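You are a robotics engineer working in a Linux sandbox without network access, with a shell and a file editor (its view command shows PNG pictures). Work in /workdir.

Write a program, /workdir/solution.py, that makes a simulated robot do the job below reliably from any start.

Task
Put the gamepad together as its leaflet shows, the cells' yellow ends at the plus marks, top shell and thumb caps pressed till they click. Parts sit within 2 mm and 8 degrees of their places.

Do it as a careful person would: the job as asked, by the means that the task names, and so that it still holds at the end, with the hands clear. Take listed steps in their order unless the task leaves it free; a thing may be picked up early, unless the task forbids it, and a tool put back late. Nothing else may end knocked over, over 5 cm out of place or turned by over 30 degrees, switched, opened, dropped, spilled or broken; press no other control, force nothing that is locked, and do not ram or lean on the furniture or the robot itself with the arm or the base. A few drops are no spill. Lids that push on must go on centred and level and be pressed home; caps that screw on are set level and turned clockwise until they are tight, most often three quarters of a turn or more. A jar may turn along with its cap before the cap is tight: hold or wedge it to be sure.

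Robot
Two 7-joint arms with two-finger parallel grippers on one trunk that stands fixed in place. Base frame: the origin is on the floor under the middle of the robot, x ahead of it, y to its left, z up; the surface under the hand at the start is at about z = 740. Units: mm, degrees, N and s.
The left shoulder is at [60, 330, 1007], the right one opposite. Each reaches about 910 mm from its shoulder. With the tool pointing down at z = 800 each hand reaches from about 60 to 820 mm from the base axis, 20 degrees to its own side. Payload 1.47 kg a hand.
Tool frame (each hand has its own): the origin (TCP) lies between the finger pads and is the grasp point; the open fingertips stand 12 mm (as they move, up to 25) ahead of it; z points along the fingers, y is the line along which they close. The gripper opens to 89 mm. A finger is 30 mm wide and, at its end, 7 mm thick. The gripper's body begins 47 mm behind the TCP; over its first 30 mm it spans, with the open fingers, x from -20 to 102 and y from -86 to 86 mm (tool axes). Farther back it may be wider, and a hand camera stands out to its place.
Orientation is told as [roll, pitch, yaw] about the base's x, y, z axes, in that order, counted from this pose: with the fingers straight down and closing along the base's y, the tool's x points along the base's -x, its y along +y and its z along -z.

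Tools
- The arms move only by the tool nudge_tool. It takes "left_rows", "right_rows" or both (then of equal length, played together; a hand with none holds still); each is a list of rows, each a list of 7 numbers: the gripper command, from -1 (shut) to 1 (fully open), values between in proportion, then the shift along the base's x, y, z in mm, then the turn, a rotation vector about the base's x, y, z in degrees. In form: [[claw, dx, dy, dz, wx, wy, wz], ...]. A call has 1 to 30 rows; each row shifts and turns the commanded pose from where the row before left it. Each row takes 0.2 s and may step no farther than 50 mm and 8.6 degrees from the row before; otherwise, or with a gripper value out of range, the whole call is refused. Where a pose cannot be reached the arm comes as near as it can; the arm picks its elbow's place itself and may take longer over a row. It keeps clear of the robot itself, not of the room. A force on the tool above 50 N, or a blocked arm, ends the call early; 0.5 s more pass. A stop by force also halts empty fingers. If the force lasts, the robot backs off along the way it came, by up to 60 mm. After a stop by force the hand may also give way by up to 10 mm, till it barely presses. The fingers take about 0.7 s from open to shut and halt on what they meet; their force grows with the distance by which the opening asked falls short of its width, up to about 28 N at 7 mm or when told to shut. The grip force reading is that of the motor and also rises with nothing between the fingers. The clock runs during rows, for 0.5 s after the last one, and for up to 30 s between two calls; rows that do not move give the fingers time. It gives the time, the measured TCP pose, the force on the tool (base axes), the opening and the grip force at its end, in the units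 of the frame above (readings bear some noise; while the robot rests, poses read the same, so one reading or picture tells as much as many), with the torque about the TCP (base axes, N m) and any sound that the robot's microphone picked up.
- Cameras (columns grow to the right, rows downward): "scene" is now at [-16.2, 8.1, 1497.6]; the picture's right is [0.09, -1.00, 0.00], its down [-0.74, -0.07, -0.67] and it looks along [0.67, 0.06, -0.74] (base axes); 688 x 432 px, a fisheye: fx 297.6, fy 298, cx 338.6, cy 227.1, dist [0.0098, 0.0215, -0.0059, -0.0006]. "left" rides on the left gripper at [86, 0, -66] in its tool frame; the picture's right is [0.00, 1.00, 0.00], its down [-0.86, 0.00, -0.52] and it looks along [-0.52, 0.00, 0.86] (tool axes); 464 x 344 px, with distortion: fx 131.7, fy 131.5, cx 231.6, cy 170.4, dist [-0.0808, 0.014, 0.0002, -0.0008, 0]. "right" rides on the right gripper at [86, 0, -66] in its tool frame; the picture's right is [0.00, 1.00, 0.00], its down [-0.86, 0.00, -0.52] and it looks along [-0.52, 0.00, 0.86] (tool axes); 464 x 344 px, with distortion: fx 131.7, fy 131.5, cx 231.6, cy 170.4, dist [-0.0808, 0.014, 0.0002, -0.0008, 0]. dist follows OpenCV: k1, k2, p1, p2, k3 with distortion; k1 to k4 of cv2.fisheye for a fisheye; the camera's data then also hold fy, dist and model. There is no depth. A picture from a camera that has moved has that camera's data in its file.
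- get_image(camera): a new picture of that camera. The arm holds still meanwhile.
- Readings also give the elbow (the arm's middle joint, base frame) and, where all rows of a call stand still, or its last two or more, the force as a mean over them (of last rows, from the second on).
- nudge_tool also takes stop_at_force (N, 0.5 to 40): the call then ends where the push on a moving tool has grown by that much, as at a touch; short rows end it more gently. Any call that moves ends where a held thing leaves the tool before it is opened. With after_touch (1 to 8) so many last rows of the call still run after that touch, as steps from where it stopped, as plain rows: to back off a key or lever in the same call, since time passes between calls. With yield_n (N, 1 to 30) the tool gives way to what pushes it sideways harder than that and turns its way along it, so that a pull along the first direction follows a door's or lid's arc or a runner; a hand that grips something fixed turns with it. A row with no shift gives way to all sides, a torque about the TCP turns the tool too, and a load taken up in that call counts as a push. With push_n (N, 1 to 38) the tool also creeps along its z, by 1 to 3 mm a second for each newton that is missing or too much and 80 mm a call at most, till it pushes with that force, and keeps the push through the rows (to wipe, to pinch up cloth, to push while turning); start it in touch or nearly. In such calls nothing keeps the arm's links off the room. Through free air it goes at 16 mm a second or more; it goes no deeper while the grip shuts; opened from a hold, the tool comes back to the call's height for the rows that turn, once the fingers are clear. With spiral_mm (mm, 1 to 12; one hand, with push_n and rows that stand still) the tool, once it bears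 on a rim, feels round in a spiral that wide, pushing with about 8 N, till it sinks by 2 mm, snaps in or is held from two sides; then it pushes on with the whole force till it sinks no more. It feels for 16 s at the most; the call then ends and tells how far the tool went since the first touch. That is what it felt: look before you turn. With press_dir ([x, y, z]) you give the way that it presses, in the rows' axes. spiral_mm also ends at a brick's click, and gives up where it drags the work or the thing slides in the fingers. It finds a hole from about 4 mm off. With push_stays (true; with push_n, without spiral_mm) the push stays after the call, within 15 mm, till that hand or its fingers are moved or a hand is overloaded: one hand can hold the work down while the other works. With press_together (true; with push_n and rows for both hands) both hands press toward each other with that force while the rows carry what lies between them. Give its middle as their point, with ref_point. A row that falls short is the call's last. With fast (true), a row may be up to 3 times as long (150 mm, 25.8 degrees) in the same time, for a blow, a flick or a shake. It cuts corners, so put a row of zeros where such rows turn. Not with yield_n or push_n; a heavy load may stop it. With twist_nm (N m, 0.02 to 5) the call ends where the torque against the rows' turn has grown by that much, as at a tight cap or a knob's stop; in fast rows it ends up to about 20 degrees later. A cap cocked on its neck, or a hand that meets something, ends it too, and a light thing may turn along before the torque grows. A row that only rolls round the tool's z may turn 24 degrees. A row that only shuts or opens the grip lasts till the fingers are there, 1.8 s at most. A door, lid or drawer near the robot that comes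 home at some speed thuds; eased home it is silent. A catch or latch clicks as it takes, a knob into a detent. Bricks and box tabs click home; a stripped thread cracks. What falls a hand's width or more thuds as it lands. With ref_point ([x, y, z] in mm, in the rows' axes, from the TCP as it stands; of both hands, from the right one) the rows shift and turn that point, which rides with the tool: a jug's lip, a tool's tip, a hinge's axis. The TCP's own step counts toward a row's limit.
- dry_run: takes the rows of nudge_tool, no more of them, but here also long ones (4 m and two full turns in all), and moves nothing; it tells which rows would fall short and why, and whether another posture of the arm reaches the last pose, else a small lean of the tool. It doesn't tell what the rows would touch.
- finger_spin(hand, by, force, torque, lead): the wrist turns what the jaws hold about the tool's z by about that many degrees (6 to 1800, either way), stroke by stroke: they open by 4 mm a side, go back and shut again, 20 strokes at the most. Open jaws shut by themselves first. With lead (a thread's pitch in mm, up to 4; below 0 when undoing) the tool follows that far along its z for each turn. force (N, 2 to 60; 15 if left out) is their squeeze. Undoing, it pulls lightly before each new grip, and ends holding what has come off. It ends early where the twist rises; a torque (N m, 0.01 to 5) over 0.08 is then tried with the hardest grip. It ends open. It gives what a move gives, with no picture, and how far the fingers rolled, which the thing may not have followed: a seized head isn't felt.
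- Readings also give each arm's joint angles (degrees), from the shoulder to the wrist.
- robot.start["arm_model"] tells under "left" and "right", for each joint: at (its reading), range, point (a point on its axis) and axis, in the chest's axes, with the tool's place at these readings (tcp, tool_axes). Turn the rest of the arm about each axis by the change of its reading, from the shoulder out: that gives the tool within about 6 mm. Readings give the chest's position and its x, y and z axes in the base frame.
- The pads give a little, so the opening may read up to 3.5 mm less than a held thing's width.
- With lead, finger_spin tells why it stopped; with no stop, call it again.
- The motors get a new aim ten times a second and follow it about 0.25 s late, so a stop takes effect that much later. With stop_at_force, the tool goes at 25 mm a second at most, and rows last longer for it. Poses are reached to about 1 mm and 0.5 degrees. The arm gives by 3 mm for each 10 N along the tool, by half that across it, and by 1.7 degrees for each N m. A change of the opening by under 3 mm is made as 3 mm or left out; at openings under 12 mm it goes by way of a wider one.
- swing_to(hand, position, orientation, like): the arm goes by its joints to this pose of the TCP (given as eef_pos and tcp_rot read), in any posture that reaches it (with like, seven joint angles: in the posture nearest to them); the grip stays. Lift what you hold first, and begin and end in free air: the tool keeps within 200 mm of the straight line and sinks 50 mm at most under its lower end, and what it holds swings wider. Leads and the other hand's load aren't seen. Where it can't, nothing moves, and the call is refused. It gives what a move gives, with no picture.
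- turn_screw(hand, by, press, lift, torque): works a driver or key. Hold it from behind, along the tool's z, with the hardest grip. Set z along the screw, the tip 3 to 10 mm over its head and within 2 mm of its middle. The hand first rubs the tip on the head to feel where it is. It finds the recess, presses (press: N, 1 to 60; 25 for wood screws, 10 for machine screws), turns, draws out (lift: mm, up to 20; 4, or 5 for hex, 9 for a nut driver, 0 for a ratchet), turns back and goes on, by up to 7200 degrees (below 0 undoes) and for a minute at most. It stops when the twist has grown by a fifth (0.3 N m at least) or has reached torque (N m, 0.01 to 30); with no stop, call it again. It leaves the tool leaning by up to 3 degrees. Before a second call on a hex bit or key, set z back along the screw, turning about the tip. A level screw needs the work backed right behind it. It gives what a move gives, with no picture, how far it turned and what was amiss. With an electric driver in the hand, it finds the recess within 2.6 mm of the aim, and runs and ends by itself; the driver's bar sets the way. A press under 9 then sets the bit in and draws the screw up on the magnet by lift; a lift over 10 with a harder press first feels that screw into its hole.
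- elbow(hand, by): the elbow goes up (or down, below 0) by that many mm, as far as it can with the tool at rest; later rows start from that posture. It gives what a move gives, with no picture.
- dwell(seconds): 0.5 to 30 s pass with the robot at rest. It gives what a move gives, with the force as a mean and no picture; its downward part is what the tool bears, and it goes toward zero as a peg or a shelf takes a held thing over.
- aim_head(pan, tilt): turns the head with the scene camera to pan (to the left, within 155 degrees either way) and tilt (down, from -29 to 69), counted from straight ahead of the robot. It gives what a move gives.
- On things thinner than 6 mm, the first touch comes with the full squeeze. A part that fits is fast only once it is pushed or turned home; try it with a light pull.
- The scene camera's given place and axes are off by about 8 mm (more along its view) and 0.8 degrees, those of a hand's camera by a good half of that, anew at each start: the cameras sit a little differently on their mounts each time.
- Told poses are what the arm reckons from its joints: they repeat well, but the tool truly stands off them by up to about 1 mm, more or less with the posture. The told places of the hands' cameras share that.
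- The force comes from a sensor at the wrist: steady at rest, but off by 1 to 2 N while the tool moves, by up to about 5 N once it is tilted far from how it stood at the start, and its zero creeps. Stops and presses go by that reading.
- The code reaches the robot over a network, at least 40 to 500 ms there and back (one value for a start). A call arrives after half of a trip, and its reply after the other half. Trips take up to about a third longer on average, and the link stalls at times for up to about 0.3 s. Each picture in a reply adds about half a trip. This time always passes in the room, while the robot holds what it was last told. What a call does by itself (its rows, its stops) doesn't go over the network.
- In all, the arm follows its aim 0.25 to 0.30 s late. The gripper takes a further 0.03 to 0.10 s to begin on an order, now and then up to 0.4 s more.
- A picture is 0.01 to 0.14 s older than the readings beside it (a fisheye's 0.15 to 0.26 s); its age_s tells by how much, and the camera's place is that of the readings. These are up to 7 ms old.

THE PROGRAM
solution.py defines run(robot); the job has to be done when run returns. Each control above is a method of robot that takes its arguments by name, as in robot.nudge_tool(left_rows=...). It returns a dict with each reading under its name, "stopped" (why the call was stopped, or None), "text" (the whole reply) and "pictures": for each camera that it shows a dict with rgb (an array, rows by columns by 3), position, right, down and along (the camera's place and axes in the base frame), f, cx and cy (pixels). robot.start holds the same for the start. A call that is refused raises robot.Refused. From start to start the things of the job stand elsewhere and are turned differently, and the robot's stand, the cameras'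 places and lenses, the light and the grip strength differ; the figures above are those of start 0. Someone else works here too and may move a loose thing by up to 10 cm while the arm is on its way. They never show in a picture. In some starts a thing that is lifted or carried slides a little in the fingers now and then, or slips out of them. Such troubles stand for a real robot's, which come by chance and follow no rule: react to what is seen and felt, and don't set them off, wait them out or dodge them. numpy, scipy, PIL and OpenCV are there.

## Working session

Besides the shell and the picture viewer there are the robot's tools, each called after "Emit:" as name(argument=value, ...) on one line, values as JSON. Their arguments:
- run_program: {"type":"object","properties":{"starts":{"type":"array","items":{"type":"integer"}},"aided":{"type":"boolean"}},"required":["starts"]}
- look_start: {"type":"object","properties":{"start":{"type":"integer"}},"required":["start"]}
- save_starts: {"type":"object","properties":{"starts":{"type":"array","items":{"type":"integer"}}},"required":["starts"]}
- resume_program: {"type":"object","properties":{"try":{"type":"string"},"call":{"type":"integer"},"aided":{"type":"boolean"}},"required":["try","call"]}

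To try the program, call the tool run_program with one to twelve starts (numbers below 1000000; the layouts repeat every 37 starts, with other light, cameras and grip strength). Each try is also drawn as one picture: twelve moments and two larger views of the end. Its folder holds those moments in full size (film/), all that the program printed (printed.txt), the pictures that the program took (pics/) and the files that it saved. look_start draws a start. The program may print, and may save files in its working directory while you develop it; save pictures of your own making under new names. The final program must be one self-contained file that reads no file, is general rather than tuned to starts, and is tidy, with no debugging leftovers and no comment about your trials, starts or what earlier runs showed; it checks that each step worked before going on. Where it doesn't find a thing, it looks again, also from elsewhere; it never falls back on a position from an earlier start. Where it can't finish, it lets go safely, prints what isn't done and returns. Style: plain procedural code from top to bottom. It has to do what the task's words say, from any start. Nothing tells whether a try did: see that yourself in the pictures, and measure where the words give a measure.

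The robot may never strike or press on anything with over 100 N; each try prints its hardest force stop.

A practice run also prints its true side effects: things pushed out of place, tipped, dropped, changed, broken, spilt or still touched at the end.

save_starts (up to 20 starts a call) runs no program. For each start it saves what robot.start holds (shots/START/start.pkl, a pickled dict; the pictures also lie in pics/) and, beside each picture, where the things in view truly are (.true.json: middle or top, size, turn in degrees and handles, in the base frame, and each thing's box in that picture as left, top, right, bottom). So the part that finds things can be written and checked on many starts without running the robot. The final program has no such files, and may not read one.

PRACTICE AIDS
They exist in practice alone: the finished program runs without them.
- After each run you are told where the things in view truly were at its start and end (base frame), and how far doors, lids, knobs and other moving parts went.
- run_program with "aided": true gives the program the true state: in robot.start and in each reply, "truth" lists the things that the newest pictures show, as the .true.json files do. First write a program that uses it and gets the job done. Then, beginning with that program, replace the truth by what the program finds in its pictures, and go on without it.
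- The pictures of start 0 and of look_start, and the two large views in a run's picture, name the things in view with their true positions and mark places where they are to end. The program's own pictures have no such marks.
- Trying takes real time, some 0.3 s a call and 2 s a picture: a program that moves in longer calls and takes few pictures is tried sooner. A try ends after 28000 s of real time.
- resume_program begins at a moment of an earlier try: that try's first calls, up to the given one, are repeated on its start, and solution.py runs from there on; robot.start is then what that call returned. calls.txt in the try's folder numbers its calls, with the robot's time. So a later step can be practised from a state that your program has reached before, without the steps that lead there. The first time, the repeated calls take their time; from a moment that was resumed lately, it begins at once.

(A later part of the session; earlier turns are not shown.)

```bash
cd /workdir && cat src/70_job.py
```

```text
# ---------------------------------------------------------------- taking and placing a part

def hold_pose(part, jaws, slide=0.0, roll=0.0, pitch=0.0):
    """The hand's pose in the part's frame. A leaning hand has one fingertip higher than the other."""
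    tips = tip_corners(part["width"])
    hold = (frame(np.add(part["hold"], (slide, 0, 0)), jaws)
            @ frame((-part["back"], 0, 0), turn=(roll, pitch + part["pitch"], 0))
            @ frame((0, 0, tip_drop(part["width"]))))
    lower, higher = np.sort(carry(hold, tips)[:, 2].reshape(-1, 2).min(0))
    return shifted(hold, z=part["hold"][2] - higher + min(higher - lower, part["give"]))


def plan_grasp(hand, part, seat):
    """The least leaning hold that the arm reaches, where the part lies and at its seat."""
    lying, tips = level(part["pose"]), tip_corners(part["width"])
    spins = range(0, 360, part["period"] or 360)
    turns = sorted(((spin, jaws) for spin in spins for jaws in part["jaws"]), key=lambda turn: sum(
        twist(hand, pose @ hold_pose(part, turn[1])) ** 2 for pose in (lying @ frame(yaw=turn[0]), seat)))
    leans = sorted(((slide, roll, pitch) for slide in part["slides"] for roll in range(-14, 15)
                    for pitch in range(-24, 25, 4)), key=lambda lean: np.abs(lean) @ (0.1, 1, 0.3))
    for lean in leans:
        for spin, jaws in turns[:2]:
            hold = hold_pose(part, jaws, *lean)
            grasp = lying @ frame(yaw=spin) @ hold
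            if (carry(grasp, tips)[:, 2].min() > TABLE + 0.5 and reachable(hand, grasp)
                    and reachable(hand, shifted(seat @ hold, z=20))):
                part["pose"] = part["pose"] @ frame(yaw=spin)
                return hold
    return None


def holding(rig, hand, part):
    return abs(opening(rig, hand) - part["width"]) < 4 + part["width"] / 20


def tips_height(pose, part):
    return carry(pose, tip_corners(part["width"]))[:, 2].min()


def hover(rig, hand, part, grasp):
    """Open the fingers for the part and bring them just over it."""
    set_claw(rig, hand, part["width"] * 1.1 + 9)
    travel(rig, hand, shifted(grasp, z=part["pose"][2, 3] + part["height"] + 10 - tips_height(grasp, part)))


def lift(rig, hand, part, hold):
    """Come down round the part, grip it and raise it. Tells whether it is held."""
    grasp, top = level(part["pose"]) @ hold, part["pose"][2, 3] + part["height"]
    move(rig, hand, shifted(grasp, z=top + 4 - tips_height(grasp, part)), step=6, stop_at_force=5)
    if move(rig, hand, grasp, step=4, stop_at_force=5) and tips_height(hand_pose(rig, hand), part) > top - 3:
        return False
    grip(rig, hand, 0)
    if not holding(rig, hand, part):
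        return False
    part["pose"], part["hand"] = inv(hand_pose(rig, hand)) @ part["pose"], hand
    part["pose"][1, 3] = inv(hold)[1, 3]
    part["pivot"] = inv(part["pose"]) @ frame((0, 0, 3 - tip_drop(part["width"])))
    move(rig, hand, shifted(grasp, z=12), step=6)
    return True


def pick(rig, part, view, seat, seen_twice):
    """Look whether the part is still there as the hand comes down, and lift it. Tells whether it is held."""
    hand, others = view["hand"], scenery(rig, part)
    if not part["period"]:
        part["pose"] = frame(part["pose"][:3, 3], yaw_of(seat))
    hold = plan_grasp(hand, part, seat)
    if hold is None:
        return False
    hover(rig, hand, part, level(part["pose"]) @ hold)
    views, before = [view, look(rig, hand)], part["pose"]
    there = judge(views, part, (3, 3, 0, 0, 0, 8), others) > 0.45 and likeness(views[-1], part, others) > 0.52
    if not there:
        part["pose"] = before
    if part["kind"] == "motor":
        part["pose"] = frame(part["pose"][:3, 3], weight_yaw(view, part))
    return (there or seen_twice) and lift(rig, hand, part, hold)


def carry_over(rig, hand, part, pose, height):
    """Bring the held part to this height over this pose. Tells whether it is still held."""
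    if holding(rig, hand, part):
        hanging = -min(carry(part["pose"], part["mesh"]["points"])[:, 2].min(), -26)
        travel(rig, hand, shifted(pose @ inv(part["pose"]), z=height), hanging + 3, 22)
    return holding(rig, hand, part)


def release(rig, hand, part):
    """Open the fingers a little and draw them out upward."""
    if part["hand"]:
        part["pose"], part["hand"] = hand_pose(rig, hand) @ part["pose"], None
        part["pivot"] = frame((0, 0, part["height"] / 2))
    grip(rig, hand, opening(rig, hand) + 5)
    move(rig, hand, shifted(rig.aim[hand], z=28), step=10)


def put_down(rig, hand, part, pose):
    """Set the held part down by touch. Tells whether it was held all the way."""
    brought = carry_over(rig, hand, part, pose, 10)
    if brought:
        move(rig, hand, shifted(rig.aim[hand], z=-20), step=1.2, stop_at_force=3)
    release(rig, hand, part)
    return brought


def next_offset(missed, play, doubt):
    """The likeliest place of the seat, given the offsets at which the part didn't go in."""
    spots = np.mgrid[-6:6:49j, -6:6:49j].reshape(2, -1).T * play
    chance = np.exp(-(spots ** 2).sum(1) / (5 * doubt * play ** 2))
    for miss in missed:
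        chance *= 1 - 0.9 * np.exp(-((spots - miss) ** 2).sum(1) / play ** 2)
    return spots[chance.argmax()]


def measure_hold(rig, views, part):
    """See how the part sits in the fingers: mostly as it was gripped, but it may have slid a long way."""
    gripped, others, spin = part["pose"], scenery(rig, part), 6 if part["kind"] == "motor" else 0.7
    clear = judge(views, part, (1.5, 0.6, 3, 4, 5, spin), others) > 0.7
    if not clear or norm((part["pose"] - gripped)[:3] @ (0, 0, part["height"] / 2, 1)) < 2.8:
        part["pose"] = gripped
        fit(views, [(part, (0.4, 0.3, 0.7, 1, 1.5, spin * bool(part["period"])))], others)


def insert(rig, hand, part, host, place):
    """Lower the part into its seat. Where it bears on a rim instead, lift it and try a little aside."""
    missed = []
    for doubt in (1, 3):
        if not carry_over(rig, hand, part, host["pose"] @ place, part["entry"] + 8):
            return False
        views = [look(rig, hand)]
        follow(rig, views, rig.built.get("top shell", host), [part])
        measure_hold(rig, views, part)
        target = host["pose"] @ place @ inv(part["pose"])
        tips = tips_height(inv(host["pose"]) @ target, part)
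        above, lowest = part["entry"], max(part["lowest"] - tips, -1.5) if part["lowest"] else -1.5
        for _ in range(round(7 / part["play"])):
            aside = shifted(target, *next_offset([miss - target[:2, 3] for miss in missed], part["play"], doubt))
            start = max(above, lowest) + 2.5
            move(rig, hand, rise(rig, hand, target[2, 3] + start), shifted(aside, z=start), step=4)
            move(rig, hand, shifted(aside, z=lowest), step=0.7 + above / 25, stop_at_force=3)
            above = hand_pose(rig, hand)[2, 3] - target[2, 3]
            note("   TOUCH", np.round(hand_pose(rig, hand)[:2, 3] - target[:2, 3], 1), round(above, 1), round(lowest, 1))
            if not holding(rig, hand, part):
                return False
            if above < max(part["proud"], lowest + 1):
                return True
            missed.append(hand_pose(rig, hand)[:2, 3])
    return False


def upright_hand(rig, point):
    """The working hand, unless only the other one reaches this point with its fingers straight down."""
    hand = rig.working if stretch(rig.working, frame(point)) < FULL_STRETCH - 5 else nearer_hand(point)
    take_turn(rig, hand)
    return hand


def turn_in_seat(rig, part, by):
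    """Grip a round part in its seat and turn it."""
    middle = carry(part["pose"], part["hold"]) + (0, 0, 3.3 + tip_drop(part["width"]))
    hand = upright_hand(rig, middle)
    grasp = frame(middle, 90 * SIDE[hand])
    set_claw(rig, hand, part["width"] + 6)
    travel(rig, hand, shifted(grasp, z=16))
    if not move(rig, hand, grasp, step=3, stop_at_force=5):
        grip(rig, hand, 0)
        move(rig, hand, rig.aim[hand] @ frame(yaw=by))
    release(rig, hand, part)


def inspect(rig, part, seat):
    """Look at the part from above, and true up a motor that has turned. Tells whether it lies at its seat."""
    for tolerance in (3.5, 3.5, 3.5, 6):
        hand, part["pose"] = rig.working, seat.copy()
        yaw = lean_and_yaw(rig.aim[hand])[1]
        travel(rig, hand, viewpoint(rig, hand, seat[:3, 3], yaw, 125 + part["radius"] / 3, 10))
        view = look(rig, hand)
        if judge([view], part, (2, 2, 0, 0, 0, 5), scenery(rig, part)) < 0.5 or apart(part, dict(pose=seat)) > 4.5:
            return False
        if part["kind"] != "motor":
            return abs(yaw_of(inv(seat) @ part["pose"])) < 8
        error = wrap(weight_yaw(view, part) - yaw_of(seat))
        note("   NOTE yaw", round(error, 1))
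        if abs(error) < tolerance:
            return True
        turn_in_seat(rig, part, -error)
    return False


def press_home(rig, part, seat):
    """Feel with the shut fingertips whether the part is down, and press it down if it isn't.

    The arm yields outward under load, so each push leans inward. Strokes to the sides free a caught edge.
    """
    point = carry(seat, (*part["hold"][:2], part["height"] + tip_drop(0)))
    hand = upright_hand(rig, point)
    spot, force = frame(point, 90 * SIDE[hand]), part["snap"] or 5
    set_claw(rig, hand, 0)
    travel(rig, hand, shifted(spot, z=8))
    if not move(rig, hand, shifted(spot, z=-4), step=0.9, stop_at_force=3):
        return False
    outward = np.radians(bearing(hand, spot[:3, 3]))
    for turn in (None, 180, 90, 270, 0, 135, 225, 45, 315):
        note("   PROBE", round(hand_pose(rig, hand)[2, 3] - spot[2, 3], 1))
        if rig.clicked if part["snap"] else hand_pose(rig, hand)[2, 3] - spot[2, 3] < 1.4:
            return True
        lean = -0.13 * force * np.array([np.cos(outward), np.sin(outward)])
        stroke = np.zeros(2) if turn is None else (1.2 + force / 10) * np.array(
            [np.cos(outward + np.radians(turn)), np.sin(outward + np.radians(turn))])
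        push(rig, hand, force, [lean / 5] * 5 + [stroke / 4] * 4 + [-stroke / 4] * 2)
        move(rig, hand, shifted(spot, z=hand_pose(rig, hand)[2, 3] - spot[2, 3] + 3), step=2)
        move(rig, hand, shifted(spot, z=-4), step=0.9, stop_at_force=3)
    return rig.clicked and bool(part["snap"])


def measure_stick(rig, stick):
    """See through the top shell's hole where the stick stands in its socket."""
    hand, middle = rig.working, carry(stick["pose"], (0, 0, stick["height"]))
    views = [look_down(rig, hand, middle, 100, back) for back in (0, 25)]
    follow(rig, views, rig.built["top shell"])
    fit(views, [(stick, (0.7, 0.7, 0, 0, 0, 0))], scenery(rig, stick), scales=(1,))


# ---------------------------------------------------------------- parts that have gone astray

def finger_points(width):
    """Points on the undersides of both fingers, as they come down round a thing of this width."""
    rows = [(x, width / 2 + y, 0) for x in np.linspace(-15, 15, 13) for y in np.linspace(1, width / 20 + 12, 6)]
    rows += [(x, width * 0.55 + y, 10) for x in np.linspace(-9, 9, 8) for y in (14, 16.5, 19)]
    return np.array([(x, side * y, z - tip_drop(width)) for x, y, z in rows for side in (-1, 1)])


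def plan_fetch(rig, part, view, home):
    """The hold that gets deepest on the part, clear of what lies round it. Gives the part to suit, and the hold."""
    hand, options, points = view["hand"], [], []
    for spare, spin in product(({}, *part["spares"]), range(0, 360, part["period"] or 15)):
        way = {**part, **spare, "pose": level(part["pose"]) @ frame(yaw=spin)}
        tips = finger_points(way["width"])
        for jaws, back, pitch in product(way["jaws"], (0, -6, 6, -11, 11), (0, 12, 24, 36)):
            hold = hold_pose(dict(way, back=back, pitch=pitch), jaws)
            if reachable(hand, shifted(way["pose"] @ hold, z=30)) and reachable(hand, home @ hold):
                lost = (14 - back) * np.sin(np.radians(pitch))
                options.append((lost + 0.12 * abs(back) + abs(twist(hand, way["pose"] @ hold)) / 400, way, hold))
                points.append(carry(way["pose"] @ hold, tips))
    if not options:
        return part, None
    points = np.array(points)
    higher = np.maximum(heights([*rig.built.values(), *view["others"]], points) + 0.8 - points[..., 2], 0).max(1)
    best = np.argmin([cost for cost, *_ in options] + higher)
    return options[best][1], shifted(options[best][2], z=higher[best])


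def tip_up(rig, part, spot):
    """Turn a part on the table back by quarters: grip it with the hand leant far over, and set it down."""
    hand, size = "right", np.ptp(part["mesh"]["points"], axis=0)
    take_turn(rig, hand)
    for _ in range(part["quarters"]):
        grasp = spot @ frame((-3, 0, 1), turn=(0, 62, 0)) @ frame((-15, 0, tip_drop(part["width"])))
        turned = spot @ frame((0, 0, size[0] / 2), turn=(0, -76, 0)) @ frame((0, 0, -size[2] / 2)) @ inv(spot) @ grasp
        set_claw(rig, hand, part["width"] + 14)
        travel(rig, hand, shifted(grasp, z=size[2] + 8))
        move(rig, hand, grasp, step=3, stop_at_force=4)
        grip(rig, hand, 0)
        if holding(rig, hand, part):
            move(rig, hand, shifted(grasp, z=16), shifted(turned, z=16), step=10)
            move(rig, hand, shifted(turned, z=-2), step=1.2, stop_at_force=3)
        release(rig, hand, part)
        size = size[::-1]
    swing_aside(rig, hand)


def lay_out(rig, part, view, home):
    """Fetch a stray part and stand it upright at this clear place. Gives the point at which to look for it."""
    hand, lying = view["hand"], part["pose"][:3, 3]
    if part["quarters"]:
        home = frame(home[:3, 3], -90)
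    part, hold = plan_fetch(rig, part, view, home)
    if hold is None:
        return lying
    hover(rig, hand, part, part["pose"] @ hold)
    if not lift(rig, hand, part, hold):
        release(rig, hand, part)
        return lying
    if not put_down(rig, hand, part, home):
        return (*part["pose"][:2, 3], TABLE)
    if part["quarters"]:
        tip_up(rig, part, home)
    return home[:3, 3]


# ---------------------------------------------------------------- the job

ATTEMPTS = 12


def put_in(rig, kind, host, place):
    """Fetch a part of this kind and seat it, anew if need be. Gives the part, or None."""
    near, astray, rig.clicked = None, False, False
    home = frame(rig.spare, yaw_of(host["pose"] @ place))
    for attempt in range(ATTEMPTS):
        if host["kind"] == "stick module":
            measure_stick(rig, host)
        part, view = locate(rig, kind, near, astray)
        if part is None and astray:
            break
        if part is None:
            astray = True
            continue
        seen_twice = attempt > 0 and near is not None and norm(part["pose"][:3, 3] - near) < 3
        hand, near = view["hand"], part["pose"][:3, 3]
        if kind == "board" and not astray:
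            home = part["pose"]
        if astray and (part["quarters"] or norm(near - home[:3, 3]) > 30):
            near = lay_out(rig, part, view, home)
            note("   NOTE laid", part["quarters"], np.round(near))
        elif not pick(rig, part, view, host["pose"] @ place, seen_twice):
            note("   SEATED False")
            release(rig, hand, part)
            astray = astray or attempt > 0
        elif not insert(rig, hand, part, host, place):
            note("   SEATED True False")
            near = home[:3, 3] if put_down(rig, hand, part, home) else (*part["pose"][:2, 3], TABLE)
            astray = True
        else:
            release(rig, hand, part)
            seat = host["pose"] @ place
            if (rig.clicked or inspect(rig, part, seat)) and press_home(rig, part, seat):
                move(rig, rig.working, shifted(rig.aim[rig.working], z=15), step=8)
                return dict(part, pose=seat)
            note("   NOTE rejected")
            near, astray = seat[:3, 3], True
    return None


def let_go(rig):
    """Set down whatever the working hand holds, right where it is."""
    hand = rig.working
    if rig.claw[hand] == -1 and opening(rig, hand) > 3:
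        rig.aim[hand] = hand_pose(rig, hand)
        move(rig, hand, shifted(rig.aim[hand], z=TABLE - rig.aim[hand][2, 3]), step=2, stop_at_force=3)
        grip(rig, hand, opening(rig, hand) + 5)


def new_rig(robot):
    """All that the program knows: the last reading, each hand's aim, claw and camera, and what is built."""
    rig = SimpleNamespace(robot=robot, reading=robot.start, aim={}, claw=dict.fromkeys(SIDE, 1.0), camera={},
                          zero=dict.fromkeys(SIDE, 0.0), working="right", survey=[], spare=None, built={},
                          clicked=False, knocks=0)
    for hand in SIDE:
        picture = robot.start["pictures"][hand]
        rig.aim[hand] = hand_pose(rig, hand)
        rig.camera[hand] = new_camera(picture, inv(rig.aim[hand]) @ camera_pose(picture))
    return rig


def assemble(rig):
    views = set_up(rig)
    for name, kind, host, place in STEPS if views else ():
        yaw = plus_end(views, rig.built[host], place) if kind == "cell" else 0
        part = put_in(rig, kind, rig.built[host], frame(place, yaw))
        if part is None:
            break
        rig.built[name] = part


def run(robot):
    rig = new_rig(robot)
    try:
        assemble(rig)
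    except (RuntimeError, robot.Refused) as trouble:
        print(f"Stopped: {trouble}")
        let_go(rig)
    park(rig, rig.working)
    missing = [name for name, *_ in STEPS if name not in rig.built]
    print("Not put in: " + ", ".join(missing) if missing else "The gamepad is together.")
```

```bash
cd /workdir && cat build.py dev/hooks.py dev/drop.py dev/res.py dev/lib.py dev/ev.py dev/sm.py dev/sd.py dev/vf.py dev/ed.py dev/vw.py; ls; ls tries 2>/dev/null | tail -30; df -h . | tail -1
```

```text
import sys,glob
parts=[f for f in sorted(glob.glob('/workdir/src/*.py'))]+['/workdir/dev/'+a+'.py' for a in sys.argv[1:]]
open('/workdir/solution.py','w').write(''.join(open(f).read() for f in parts))
import py_compile;py_compile.compile('/workdir/solution.py',doraise=True)


# ================= dev hooks
import pickle, time as _time
np.set_printoptions(precision=2, suppress=True, linewidth=200)
_N=[0];_T0=_time.time();_LOG=open('log.txt','w');_QUIET=[0]
def note(*a): print(*a,file=_LOG,flush=True)
def P(pose): return f"[{pose[0,3]:.1f} {pose[1,3]:.1f} {pose[2,3]:.1f} | {lean_and_yaw(pose)[0][0]:.1f} {lean_and_yaw(pose)[0][1]:.1f} {lean_and_yaw(pose)[1]:.1f}]"
def _pv(v): return dict(hand=v['hand'],pic=v['n'],tool=v['tool'],mount=v['camera']['mount'].copy(),width=v['width'])
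_fit=fit
def fit(views,loose,scenery=(),scales=(2,1),mount=None):
    k=dict(scales=scales,mount=mount)
    if _QUIET[0]: return _fit(views,loose,scenery,**k)
    b0=[b['pose'].copy() for b,_ in loose]
    pk=lambda b:dict(kind=b.get('kind'),pose=b['pose'].copy(),hand=b['hand'],pivot=b['pivot'].copy())
    rec=dict(views=[_pv(v) for v in views],loose=[(pk(b),s) for b,s in loose],scenery=[pk(b) for b in scenery],k=k)
    a=_fit(views,loose,scenery,**k);_N[0]+=1
    pickle.dump(rec,open(f'fit{_N[0]:03d}.pkl','wb'))
    note(f"   fit{_N[0]:03d} {a:.2f}",*[f"{b.get('kind')}{' held' if b['hand'] else ''} {P(b['pose'])} d{np.r_[(inv(p@b['pivot'])@b['pose']@b['pivot'])[:3,3],turn_of(inv(p@b['pivot'])@b['pose']@b['pivot'])].round(1).tolist()}" for (b,_),p in zip(loose,b0)])
    return a
_judge=judge
def judge(views,thing,*a,**k):
    r=_judge(views,thing,*a,**k)
    if not _QUIET[0]: note(f'      JUDGE {r:.2f}')
    return r
_search=search
def search(rig,views,model,level):
    _QUIET[0]=1;t=best_first(_search(rig,views,model,level));_QUIET[0]=0
    if _RIVAL[0] or (model['quarters'] and not t): return t
    note('   SEARCH',model['kind']+' q%d'%model['quarters']*bool(model['quarters']),[v['n'] for v in views],*([P(t[0]['pose']),len(t),round(t[0]['score']/t[0]['least'],2)] if t else ['none']));return t
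_RIVAL=[0];_mistaken=mistaken
def mistaken(rig,view,part):
    _RIVAL[0]=1;r=_mistaken(rig,view,part);_RIVAL[0]=0
    note('   RIVALS',r,[(t['kind'],*t['pose'][:2,3].round().tolist()) for t in view['others']]);return r
_look=look
def look(rig,hand):
    v=_look(rig,hand);v['n']=_CALLS[0];v['width']=opening(rig,hand);v['truth']=_LAST.get('truth')
    pickle.dump(dict(pic=_LAST['pic'],truth=v['truth'],view=_pv(v)),open(f'pic{_CALLS[0]:03d}.pkl','wb'))
    if _KIND[1]:
        for t in v['truth'] or []:
            s=f"{np.round(t['centre']).astype(int).tolist()} yaw {t['yaw']} tilt {t['tilt']} z {t['foot_top_z']}"
            if t['name']==_NAMES[_KIND[0]] and s not in _SEEN: _SEEN.add(s);note('   TRUE',v['n'],s)
    return v
_KIND=[None,0];_SEEN=set()
_NAMES={'speaker':'speaker','motor':'rumble motor','cell':'battery cell','board':'gamepad board','stick module':'plug-in stick module','direction pad':'direction pad','menu strip':'menu key strip','button pad':'button pad','top shell':'top shell','thumb cap':'red thumb cap'}
_locate=locate
def locate(rig,kind,near=None,astray=False):
    _KIND[:]=kind,astray
    r=_locate(rig,kind,near,astray);_KIND[1]=0;return r
_order=order;_LAST={};_CALLS=[0]
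def order(rig,control,**k):
    r=_order(rig,control,**k);_CALLS[0]+=1
    if control=='get_image':
        _LAST['pic']=r['pictures'][k['camera']];_LAST['truth']=r.get('truth');return r
    h='left' if 'left_rows' in k or k.get('hand')=='left' else 'right'
    opt={a:b for a,b in k.items() if 'rows' not in a};heard=[l for l in r.get('text','').split('\n') if l.startswith('heard')]
    rows=k.get(h+'_rows',[])
    if (opt and control=='nudge_tool') or r.get('stopped') or heard or (len(rows)==1 and not any(rows[0][1:])):
        note(f"  c{_CALLS[0]} {P(hand_pose(rig,h))} F{r[h+'_wrist_force']} w{opening(rig,h)}",opt or '',*heard,(r.get('stopped') or '').replace('the force on the tool changed by as much as was asked; the commanded pose now lies on the row\'s line, as far along as the tool got','touch')[:200])
    return r
def dump(rig):
    pickle.dump(dict(claw=rig.claw,aim=rig.aim,zero=rig.zero,working=rig.working,spare=rig.spare,survey=[_pv(v) for v in rig.survey],mount={h:c['mount'] for h,c in rig.camera.items()},built={n:(b['kind'],b['pose']) for n,b in rig.built.items()}),open(f'state{_CALLS[0]:03d}.pkl','wb'))
_put_in=put_in
def put_in(rig,kind,host,place):
    name=[n for n,*_ in STEPS if n not in rig.built][0]
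    note('STEP',name,'call',_CALLS[0],'t',rig.reading['time_s'],'real',round(_time.time()-_T0));dump(rig)
    r=_put_in(rig,kind,host,place)
    if r is None: note('FAILED',name)
    return r


# ================= practice: let parts fall on the way, to exercise the recovery
ATTEMPTS=6
_RNG=[None];_ARM=[0];_send=send;_carry_over=carry_over;_put_in2=put_in
DROP={'speaker':1,'motor':.4,'cell':.4,'board':.5,'stick module':.4,'direction pad':.5,'menu strip':.5,'button pad':.5,'top shell':.5,'thumb cap':.4}
def carry_over(rig,hand,part,pose,height):
    if _ARM[0]==1: _ARM[0]=2
    return _carry_over(rig,hand,part,pose,height)
def send(rig,hand,rows,**o):
    if _ARM[0]!=2: return _send(rig,hand,rows,**o)
    _ARM[0]=0;n=min(len(rows),30);k=int(_RNG[0].integers(3,n+1));w=(opening(rig,hand)+8)/44.5-1
    order(rig,'nudge_tool',**{hand+'_rows':[[w if i>=k-3 else -1.,*map(float,r)] for i,r in enumerate(rows[:k])]})
    note('   NOTE let fall',k,'of',n,P(hand_pose(rig,hand)));_send(rig,hand,[[0]*6]);return 'fell'
def put_in(rig,kind,host,place):
    if _RNG[0] is None: _RNG[0]=np.random.default_rng(int(abs(rig.robot.start['left_eef_pos'][0])*10)+SEED)
    _ARM[0]=int(_RNG[0].random()<DROP[kind])
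    r=_put_in2(rig,kind,host,place)
    if r is None and kind not in('board','top shell'):
        move(rig,rig.working,rise(rig,rig.working,850));return new_thing(kind,host['pose']@place)
    return r
SEED=0
def restore(robot,run,call):
    import glob
    run=glob.glob(f'/workdir/runs/{run}*')[0]
    s=pickle.load(open(f'{run}/state{call:03d}.pkl','rb'));_CALLS[0]=call
    rig=SimpleNamespace(robot=robot,reading=robot.start,claw=s['claw'],camera={},built={},aim=s['aim'],zero=s['zero'],working=s['working'],clicked=False,survey=[],knocks=0,spare=s.get('spare') or (s['built']['fixture'][1][0,3]-150,s['built']['fixture'][1][1,3],TABLE))
    for v in s['survey']:
        p=pickle.load(open(f"{run}/pic{v['pic']:03d}.pkl",'rb'))['pic'];h=v['hand']
        if h not in rig.camera: rig.camera[h]=new_camera(p,s['mount'][h])
        rig.survey.append(dict(hand=h,image=balanced(p['rgb']),tool=v['tool'],camera=rig.camera[h],fingers=[],n=v['pic'],width=v['width']))
    for n,(k,pose) in s['built'].items(): rig.built[n]=new_thing(k,pose)
    return rig
def go_on(rig,count=99):
    for name,kind,host,place in [s for s in STEPS if s[0] not in rig.built][:count]:
        part=put_in(rig,kind,rig.built[host],frame(place))
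        if part is None: break
        rig.built[name]=part
    look_down(rig,rig.working,rig.built['lower shell']['pose'][:3,3],170,20)
import sys,glob,os,pickle,time
for _f in sorted(glob.glob('/workdir/src/*.py')): exec(compile(open(_f).read(),_f,'exec'))
np.set_printoptions(precision=2, suppress=True, linewidth=200)
def load(f): return pickle.load(open(f,'rb'))
def P(pose): return f"[{pose[0,3]:.2f} {pose[1,3]:.2f} {pose[2,3]:.2f} | {lean_and_yaw(pose)[0][0]:.2f} {lean_and_yaw(pose)[0][1]:.2f} {lean_and_yaw(pose)[1]:.2f}]"
_C={}
def mkview(v,cams=None,run=None):
    if isinstance(v['pic'],int):
        d=load(f"{run}/pic{v['pic']:03d}.pkl");v=dict(v,pic=d['pic'],truth=d['truth'],n=v['pic'])
    h=v['hand'];w=v['width']
    if h not in _C: _C[h]=new_camera(v['pic'],v['mount'])
    cam=dict(_C[h],mount=v['mount'].copy()) if cams is None else cams.setdefault(h,dict(_C[h],mount=v['mount'].copy()))
    return dict(hand=h,image=balanced(v['pic']['rgb']),tool=v['tool'],camera=cam,fingers=fingers_at(h,w),width=w,pic=v['pic'],truth=v.get('truth'),n=v.get('n'))
def fingers_at(h,w): return [dict(mesh=FINGER,hand=h,pose=frame(yaw=y)@frame((0,w/2,-tip_drop(w)))) for y in(0,180)]
def mkthing(b): return dict(new_thing(b['kind'],b['pose'].copy()),hand=b['hand'],pivot=b['pivot'])
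def loadfit(f):
    r=load(f);cams={}
    return [mkview(v,cams,os.path.dirname(f)) for v in r['views']],[(mkthing(b),s) for b,s in r['loose']],[mkthing(b) for b in r['scenery'] if b['kind']],r['k']
def overlay(view,bodies,n=1):
    box=window(view,bodies[:n],1)
    if box is None: return []
    col,near,own=draw(view,bodies+view['fingers'],box)
    im=cv2.resize(view['image'][box[1]:box[3],box[0]:box[2]],None,fx=3,fy=3,interpolation=cv2.INTER_CUBIC)
    g=lambda x:(255*np.clip(x/1.25,0,1)**.65).astype('u1')[...,::-1].copy()
    e=np.zeros(own.shape,bool);e[:,1:]|=np.abs(col[:,1:,1]-col[:,:-1,1])>.03;e[1:]|=np.abs(col[1:,:,1]-col[:-1,:,1])>.03
    a=g(im);b=a.copy();b[e]=(b[e]*.4+np.array([255,0,255])*.6)
    return [a[::-1,::-1],b[::-1,::-1]]
def tile(ims,nc,w,h):
    T=[]
    for im in ims:
        s=min(w/im.shape[1],h/im.shape[0]);im=cv2.resize(im,None,fx=s,fy=s,interpolation=cv2.INTER_AREA if s<1 else cv2.INTER_CUBIC)
        t=np.zeros((h,w,3),'u1');t[:im.shape[0],:im.shape[1]]=im[:h,:w];T.append(t)
    while len(T)%nc:T.append(T[0]*0)
    return np.vstack([np.hstack(T[i:i+nc]) for i in range(0,len(T),nc)])
# usage: ev.py kind runs... : every stored view with that kind in a fit, scored against truth
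from lib import *
import lib
NAMES={'speaker':'speaker','motor':'rumble motor','cell':'battery cell','board':'gamepad board','stick module':'plug-in stick module','direction pad':'direction pad','menu strip':'menu key strip','button pad':'button pad','top shell':'top shell','thumb cap':'red thumb cap'}
def cases(kd,runs):
    for run in [r for a in runs for r in sorted(glob.glob(f'/workdir/runs/{a}*'))]:
        lib._C.clear();done=set()
        for f in sorted(glob.glob(run+'/fit*.pkl')):
            r=load(f);b,sp=r['loose'][0]
            if b['kind']!=kd or not isinstance(r['views'][0]['pic'],int): continue
            key=tuple(v['pic'] for v in r['views'])
            if key in done: continue
            done.add(key)
            V,L,S,k=loadfit(f);th=L[0][0];v=V[-1]
            pose=v['tool']@th['pose'] if b['hand'] else th['pose']
            T=[t for t in v['truth'] or [] if t['name']==NAMES[kd]]
            if not T: continue
            t=min(T,key=lambda t:norm(t['centre'][:2]-pose[:2,3]))
            if norm(t['centre'][:2]-pose[:2,3])>6: continue
            if b['hand']: what='held'
            elif t['tilt']>2: continue
            elif t['foot_top_z'][0]>KINDS[kd]['level']+2: what='seat'
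            elif len(V)==2: what='pick'
            else: continue
            if what!='held': th['pivot']=frame((0,0,th['height']/2))
            yield what,f,V,th,S,t
def err(v,th,t):
    pose=v['tool']@th['pose'] if th['hand'] else th['pose']
    e=inv(level(v['tool']))[:3,:3]@(carry(pose,(0,0,th['height']/2))-t['centre'])
    return [*e,wrap(yaw_of(pose)-t['yaw'],th['period'] or 1e-3)]
if __name__=='__main__':
    kd=sys.argv[1];R={};rng=np.random.default_rng(0)
    for what,f,V,th,S,t in cases(kd,sys.argv[2:]):
        p0=frame((*t['centre'][:2],t['foot_top_z'][0]),t['yaw'])@frame((*rng.normal(0,.7,2),0),rng.normal(0,3))
        if what=='pick':
            for nm,views in (('nadir',V[:1]),('hover',V[1:]),('both',V)):
                th['pose']=p0.copy();j=judge(views,th,(3,3,0,0,0,8),S);R.setdefault(nm,[]).append(err(views[-1],th,t)+[j,likeness(views[-1],th,S)])
        elif what=='seat':
            th['pose']=p0.copy();j=judge(V[-1:],th,(2,2,0,0,0,5),S);R.setdefault(what,[]).append(err(V[-1],th,t)+[j,likeness(V[-1],th,S)])
        else:
            p0=th['pose'].copy();R.setdefault('held0',[]).append(err(V[0],th,t)+[0,0])
            for d in (1,3):
                th['pose']=p0.copy();j=judge(V,th,d*np.array([0.4,0.3,0.7,1,1.5,2]),S);R.setdefault(what+str(d),[]).append(err(V[0],th,t)+[j,likeness(V[-1],th,S)])
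    for k,A in R.items():
        A=np.array(A);print(f'{k:6}',len(A),'mean',A.mean(0).round(2),'sd',A.std(0).round(2),'min',A[:,-2:].min(0).round(2),'maxyaw',abs(A[:,3]).max().round(1))
# usage: sm.py runprefix  - one line per step that was not plain
import sys,glob,re
for run in [r for a in sys.argv[1:] for r in sorted(glob.glob(f'/workdir/runs/{a}*'))]:
    t=open(run+'/log.txt').read();print('==',run.split('/')[-1],open(run+'/printed.txt').read().strip()[-150:],re.findall(r' t ([\d.]+) real (\d+)',t)[-1:])
    plain=[]
    for blk in t.split('STEP ')[1:]:
        L=blk.split('\n');name,call=re.match(r'(.*) call (\d+)',L[0]).groups();o=[];ns=0
        for l in L[1:]:
            l=l.strip()
            if l.startswith('TOUCH'): o.append('t'+l.split()[-2])
            elif l.startswith('PROBE'): o.append('p'+l.split()[1])
            elif l.startswith(('FAILED','NOTE')): o.append(re.sub(r'\s+',' ',l))
            elif l.startswith('SEARCH') and l.split('[')[1].count(',')==0:
                ns+=1
                if ns>1: o.append('s'+l.split()[-1])
            elif l.startswith('SEATED False'): o.append('NOLIFT')
            elif l.startswith('SEATED True False'): o.append('NOSEAT')
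            elif 'left the tool' in l: o.append('DROP'+l.split(' F[')[0].split('|')[0])
            elif 'heard' in l: o.append(l.split('heard:')[1].split()[0].upper())
            elif 'stopped' in l and 'touch' not in l: o.append('STOP('+l.split('hand):')[-1][:50]+')')
        if len(o)==2 and o[0][0]=='t' and o[1][0]=='p': plain.append(f'{o[0][1:]}/{o[1][1:]}')
        else: print(f' {name} c{call}:',' '.join(o)[:500])
    print(' plain',*plain)
# usage: sd.py runprefix : recoveries, compactly
import sys,glob,re
for run in [r for a in sys.argv[1:] for r in sorted(glob.glob(f'/workdir/runs/{a}*'))]:
    t=open(run+'/log.txt').read();print('==',run.split('/')[-1])
    for blk in t.split('STEP ')[1:]:
        L=[l.strip() for l in blk.split('\n')];name,call=re.match(r'(.*) call (\d+)',L[0]).groups();o=[];looks=set()
        if not any(l.startswith(('NOTE let','FAILED','SEATED','NOTE rej')) for l in L): continue
        for l in L[1:]:
            if l.startswith('SEARCH'): looks.add(l.split('[')[1]);continue
            n=len(o)
            if l.startswith('TOUCH'): o.append('t'+l.split()[-2])
            elif l.startswith('PROBE'): o.append('p'+l.split()[1])
            elif l.startswith('NOTE let'): o.append('FALL('+l.split('[')[1].split('|')[0].strip()+')')
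            elif l.startswith(('FAILED','NOTE')): o.append(re.sub(r'\s+',' ',l.replace('NOTE ','')))
            elif l.startswith('TRUE'): o.append('{'+re.sub(r'\.0|,| yaw|\[|\]','',l[5:]).replace(' tilt ','/').split(' z ')[0]+'}')
            elif l.startswith('SEATED False'): o.append('NOLIFT')
            elif l.startswith('SEATED True False'): o.append('NOSEAT')
            elif 'left the tool' in l: o.append('DROP')
            elif 'passed its limit' in l: o.append('KNOCK')
            if len(o)>n and len(looks)>2: o.insert(-1,f'<{len(looks)} looks>')
            if len(o)>n: looks=set()
        print(f' {name} c{call}:',' '.join(o)[:700])
# usage: vf.py run ncols size fit numbers...   (re-runs the fits and shows picture + overlay)
from lib import *
run=sorted(glob.glob(f'/workdir/runs/{sys.argv[1]}*'))[0];nc=int(sys.argv[2]);sz=int(sys.argv[3]);ims=[]
for n in sys.argv[4:]:
    V,L,S,k=loadfit(f'{run}/fit{int(n):03d}.pkl')
    a=fit(V,L,S,**k);print(n,np.round(a,2),[(b['kind'],P(b['pose'])) for b,_ in L])
    for v in V[-2:]:
        o=overlay(v,[b for b,_ in L]+S,len(L))
        if o:
            o[0]=cv2.putText(o[0].copy(),n,(2,12),0,.45,(0,0,255),1);ims+=o
cv2.imwrite('/workdir/dev/a.png',tile(ims,nc,sz,sz))
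def sub(f,a,b):
    f='/workdir/src/'+f if '/' not in f else f
    s=open(f).read();assert s.count(a)==1,(f,a,s.count(a));open(f,'w').write(s.replace(a,b))
# usage: vw.py kind what n runs... : picture + overlay at the true pose
from ev import *
ims=[]
for what,f,V,th,S,t in cases(sys.argv[1],sys.argv[4:]):
    if what!=sys.argv[2]: continue
    v=V[-1]
    if what=='held': judge(V,th,3*np.array([0.4,0.3,0.7,1,1.5,2]),S)
    else:
        th['pose']=frame((*t['centre'][:2],t['foot_top_z'][0]),t['yaw']);judge([v],th,(2,2,0,0,0,5),S)
    o=overlay(v,[th]+S)
    if what=='held': o=[np.clip(x*1.6,0,255).astype('u1') for x in o]
    print(f[-22:],np.round(err(v,th,t),1),round(th['score'],2));ims+=o
    if len(ims)>=2*int(sys.argv[3]): break
cv2.imwrite('a.png',tile(ims,4,330,330))
__pycache__
build.py
dev
pics
runs
shots
solution.py
src
start0
/dev/vda        252G  3.6G   78G   5% /
```

```bash
cd /workdir && ls runs | tail -30; ls runs/028_start11 | grep -v -E '^(pic|fit|state)[0-9]' ; python3 dev/sd.py 028; python3 dev/sm.py 027
```

```text
020_start17
020_start21
020_start25
020_start30
020_start4
021_start17
022_start17
023_start17
024_start41
024_start50
024_start54
024_start62
025_start41
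025_start50
025_start54
025_start62
026_start41
026_start50
026_start54
026_start62
027_start5
027_start50
027_start6
027_start62
028_start11
028_start12
028_start14
028_start62
028_start8
028_start9
calls.txt
film
film.png
log.txt
pics
printed.txt
solution.py
== 028_start11
 speaker c51: FALL(593.4 136.2 804.2) NOSEAT {65 595 206 749 -117/0} laid 0 [431. 30. 740.] {78 431 29 745 -102/0} t6.1 p0.2
 left motor c95: NOLIFT NOLIFT {116 638 229 754 -116/0} {116 617 182 754 -115/0} DROP laid 0 [ 579. -271. 744.] laid 0 [ 580. -272. 744.] laid 0 [ 580. -272. 744.] laid 0 [ 580. -272. 744.] FAILED left motor
 right motor c147: NOLIFT NOLIFT laid 0 [ 568. -272. 744.] laid 0 [ 568. -272. 744.] laid 0 [ 568. -272. 744.] laid 0 [ 574. -272. 744.] FAILED right motor
 left cell c195: FALL(574.7 196.0 814.2) NOSEAT {210 567 237 749 -117/12} {210 530 253 749 -116/0} laid 0 [530. 254. 740.] {220 565 238 749 -116/1} {220 528 253 749 -116/6} laid 0 [528. 255. 740.] {228 565 238 749 -115/0} {228 528 253 749 -115/5} laid 0 [528. 255. 740.] {236 564 239 749 -115/0} {236 527 254 749 -115/1} laid 0 [528. 255. 740.] {244 527 254 749 -115/1} laid 0 [528. 255. 740.] FAILED left cell
 board c270: FALL(665.8 132.0 805.8) NOSEAT {284 698 169 752 -103/8} <17 looks> laid 0 [541. 127. 740.] laid 0 [541. 129. 740.] laid 0 [541. 126. 740.] laid 0 [542. 127. 740.] laid 0 [541. 129. 740.] FAILED board
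== 028_start12
 speaker c51: FALL(548.4 121.6 803.5) NOSEAT {65 551 177 749 -95/0} laid 0 [381. -20. 740.] {79 381 -21 745 -81/0} t7.0 p0.4
 right motor c116: <3 looks> NOLIFT NOLIFT {138 589 175 754 -93/0} laid 0 [478. 190. 744.] {146 588 176 754 -92/0} FALL(412.6 10.8 812.3) laid 0 [412. 10. 740.] {159 504 37 761 -92/0} {159 459 54 750 -103/0} <9 looks> laid 0 [518. 184. 740.] laid 0 [518. 189. 740.] FAILED right motor
 board c230: FALL(695.2 190.9 806.1) NOSEAT {244 708 207 755 -66/0} NOLIFT NOLIFT NOLIFT NOLIFT NOLIFT FAILED board
== 028_start14
 speaker c51: FALL(583.9 30.5 788.4) NOSEAT {65 582 31 760 174/94} laid 1 [431. 30. 740.] {87 431 32 745 -117/0} t6.1 p0.3
 right motor c123: <3 looks> NOLIFT t3.3 yaw -3.1 p-0.8
 board c195: FALL(709.1 134.6 806.3) NOSEAT {209 740 162 754 -84/27} laid 0 [740. 163. 740.] {219 721 158 743 -83/180} <26 looks> FAILED board
== 028_start62
 speaker c51: FALL(653.7 54.5 806.0) NOSEAT {65 657 98 749 -99/0} laid 0 [ 481. -120. 740.] {79 482 -121 745 -84/0} t6.5 p0.0
 left motor c96: FALL(613.8 -45.5 809.2) NOSEAT {112 694 120 754 -95/0} {112 671 0 750 -112/91} laid 2 [633. -40. 748.] laid 2 [635. -40. 748.] laid 2 [676. -41. 748.] {138 670 1 750 -113/91} laid 2 [676. -41. 748.] laid 2 [677. -41. 748.] FAILED left motor
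 right motor c153: <3 looks> FALL(603.2 -174.3 798.2) NOSEAT {171 514 -94 750 143/0} laid 2 [ 675. -194. 748.] <3 looks> laid 0 [514. -94. 748.] {193 516 -91 750 137/0} laid 0 [515. -92. 748.] {201 518 -89 750 135/0} laid 0 [517. -90. 748.] {209 520 -87 750 133/0} laid 0 [519. -88. 748.] FAILED right motor
 board c260: FALL(642.7 -119.5 794.8) NOSEAT {276 715 -91 743 -89/0} laid 0 [715. -92. 740.] laid 0 [715. -92. 740.] laid 0 [715. -92. 740.] laid 0 [715. -91. 740.] laid 0 [715. -92. 740.] FAILED board
== 028_start8
 speaker c51: FALL(566.5 50.5 804.1) NOSEAT {65 577 108 749 -75/0} laid 0 [381. -70. 740.] {79 380 -70 745 -75/0} t7.4 p0.5
 left motor c96: FALL(546.2 60.0 810.0) NOSEAT {111 575 109 756 -77/12} {111 596 114 754 -70/0} laid 0 [595. 114. 740.] {120 575 109 756 -77/12} laid 0 [596. 115. 740.] {128 574 110 756 -79/13} {128 600 115 754 -69/0} laid 0 [600. 115. 740.] {136 574 110 756 -79/13} laid 0 [600. 116. 740.] laid 0 [600. 116. 740.] FAILED left motor
 right motor c151: <4 looks> NOLIFT NOLIFT {176 573 110 756 -79/14} laid 0 [600. 115. 744.] laid 0 [600. 115. 744.] laid 0 [600. 115. 744.] laid 0 [600. 115. 744.] FAILED right motor
 right cell c226: <3 looks> NOLIFT NOLIFT {246 552 121 749 -72/0} {246 555 -43 756 -90/18} laid 0 [552. 122. 744.] laid 0 [552. 122. 744.] laid 0 [552. 122. 744.] laid 0 [552. 122. 744.] FAILED right cell
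 board c273: FALL(658.1 49.4 806.0) NOSEAT {287 701 88 755 -94/0} NOLIFT NOLIFT NOLIFT NOLIFT NOLIFT FAILED board
== 028_start9
 speaker c51: FALL(631.8 154.9 804.0) NOSEAT {65 639 192 749 -77/0} laid 0 [432. -20. 740.] {79 431 -20 745 -61/0} t6.2 p0.2
 left motor c96: FALL(575.8 76.8 809.8) NOSEAT {111 610 137 756 -86/19} {111 679 177 754 -74/0} <5 looks> laid 0 [432. -20. 740.] {131 430 -20 750 -92/0} t3.7 yaw 1.9 p-0.6
 right motor c148: <4 looks> FALL(587.9 40.7 812.6) NOSEAT {167 496 92 750 -117/0} {167 554 38 761 -86/0} laid 0 [432. -20. 740.] {181 431 -21 750 -87/0} t3.7 yaw -0.5 p-0.9
 left cell c198: FALL(582.6 111.4 814.2) NOSEAT {213 607 183 749 -74/0} {213 567 176 749 -75/1} laid 0 [607. 185. 740.] {223 607 183 749 -74/4} {223 568 176 749 -74/9} laid 0 [607. 184. 740.] {231 607 183 749 -74/5} {231 568 176 749 -75/8} laid 0 [607. 184. 740.] {239 607 183 749 -75/5} laid 0 [607. 184. 740.] {247 607 183 749 -75/5} {247 567 176 749 -75/0} laid 0 [607. 184. 740.] FAILED left cell
 left stick c295: FALL(596.8 -20.0 811.1) NOSEAT {310 681 -81 752 -97/0} {310 687 -221 756 -89/0} laid 0 [681. -80. 740.] {320 683 -80 752 -97/0} laid 0 [683. -80. 740.] {328 685 -80 752 -96/0} laid 0 [685. -80. 740.] {336 687 -81 752 -96/0} laid 0 [687. -80. 740.] laid 0 [687. -80. 740.] FAILED left stick
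 right stick c351: <3 looks> FALL(647.7 -148.4 826.1) NOSEAT {367 669 -191 756 -92/0} laid 0 [432. -20. 740.] {380 430 -19 752 -89/0} DROP NOSEAT {391 407 131 750 -97/95} <13 looks> laid 1 [432. -20. 740.] {427 433 -19 752 -179/0} <5 looks> t3.9 t-0.4 p-0.6
 direction pad c456: FALL(581.1 -86.0 829.3) NOSEAT {470 584 -124 750 -89/0} laid 0 [432. -20. 740.] {483 432 -20 750 90/0} t1.1 p-0.5
 menu strip c500: FALL(614.1 -38.4 828.0) NOSEAT {514 652 -99 744 -86/96} laid 1 [432. -20. 740.] {536 432 -23 744 -180/96} laid 1 [432. -20. 740.] {556 431 -25 744 179/96} laid 1 [432. -20. 740.] {576 432 -25 744 179/96} laid 1 [432. -20. 740.] {596 432 -24 744 -180/96} laid 1 [432. -20. 740.] FAILED menu strip
 top shell c634: FALL(762.7 -33.6 847.6) NOSEAT {648 754 -29 751 -88/0} laid 0 [753. -28. 740.] laid 0 [754. -28. 740.] laid 0 [754. -28. 740.] laid 0 [754. -28. 740.] {676 755 -28 751 -88/0} laid 0 [755. -28. 740.] FAILED top shell
== 027_start5 The gamepad is together. [('936.4', '1490')]
 right motor c89: snone snone snone s2.75 s2.22 t3.8 p-1.1
 right cell c139: s1.68 t0.4 p-0.4
 board c161: DROPc171 [690.3 -14.4 814.6  NOSEAT s1.12 s1.49 NOTE laid 0 [766. 62. 752.] s2.0 t3.6 p-0.2
 left stick c207: t2.6 t-1.0 p-0.6
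 right stick c229: s1.59 t3.8 t4.7 t4.3 t4.2 t6.5 t4.3 t1.8 p-0.6
 top shell c319: t2.4 p1.8 SNAP p0.4
 left cap c341: t6.0 t6.2 t6.2 t5.9 t6.2 t6.1 t6.1 t6.1 t5.9 t6.1 t6.3 t5.9 t6.1 t6.2 t0.5 p0.6 SNAP p-0.4
 right cap c395: s2.07 t6.9 t6.8 t6.9 t6.9 t6.9 t6.8 t7.1 t6.7 t7.1 t6.9 t1.2 p0.9 SNAP p-1.2
 plain 6.6/0.4 2.9/-0.9 -0.5/-0.3 0.4/-0.7 1.5/0.3 0.9/-0.6
== 027_start50 The gamepad is together. [('768.3', '1343')]
 right motor c89: s2.41 t3.4 p-0.7
 right cell c129: s1.72 t-0.8 p-0.2
 right stick c189: s1.53 t6.6 t5.3 t6.7 t5.2 t6.5 t6.7 t8.8 t8.9 t5.7 t5.6 t5.9 t5.6 t5.7 t5.0 t5.0 t5.8 t5.7 t5.3 NOSEAT s1.51 t2.5 t3.7 t3.5 t3.3 t4.0 t-1.2 p-0.4
 top shell c329: t7.8 t3.9 t4.6 t3.8 p2.1 SNAP p0.7
 left cap c357: t5.1 t-0.5 p1.1 SNAP p-0.0
 right cap c385: s1.99 t7.2 t7.1 t7.2 t1.7 p1.0 SNAP p-0.1
 plain 6.2/0.2 1.2/-0.8 0.1/-0.2 3.6/0.3 -0.2/-0.2 -0.8/-0.3 0.7/0.6 1.5/1.0
== 027_start6 The gamepad is together. [('817.8', '1272')]
 speaker c51: DROPc63 [582.9 -70.2 785.2  t8.2 NOSEAT s1.4 NOTE laid 0 [431. -70. 740.] s1.72 t6.3 p0.4
 right motor c116: s0.63 s1.92 s2.44 t3.3 p-0.8
 right cell c160: s1.79 t-0.1 p-0.4
 right stick c220: s1.55 t-0.7 p-0.5
 top shell c298: t2.8 p1.7 SNAP p0.6
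 left cap c320: t6.2 t6.0 t0.6 p0.6 SNAP p-0.1
 right cap c350: s2.06 t6.3 t6.0 t6.0 t6.0 t0.3 p0.7 SNAP p-0.6
 plain 2.5/-0.7 -0.1/-0.3 9.3/0.2 -0.5/-0.5 1.1/-0.6 -1.2/0.1 1.2/-0.9
== 027_start62 Not put in: right motor, left cell, right cell, board, left stick, right stick, direction pad, menu strip, button pad, top shell, left cap, right cap [('195.6', '306')]
 left motor c71: t5.5 t2.6 p-0.6
 right motor c93: s0.61 s2.17 s1.2 NOLIFT s1.2 NOLIFT s1.45 s0.88 s0.67 s0.6 s1.45 NOTE laid 2 [701. 47. 744.] s2.36 s1.03 s0.88 s0.7 s0.88 NOTE laid 0 [ 481. -120. 740.] s1.0 s1.16 s0.71 s0.71 s1.14 s1.14 NOTE laid 2 [ 459. -123. 740.] s0.85 s0.94 s0.85 s0.63 s1.3 s1.68 s1.98 s0.82 s1.13 snone s1.04 s0.75 s2.14 s0.62 s0.7 s0.9 s0.87 s0.98 s0.77 s1.05 s0.97 s1.07 s1.35 s0.83 s1.37 s1.2 s0.68 s2.2 s1.39 s1.32 s1.33 s1.18 s0.75 s0.89 s1.19 s0.76 s0.89 s1.17 s1.23 NOTE laid 2 [ 460. -123. 740.] s0.91 s1.08 s0.89 s0.
 plain 6.1/-0.2
```

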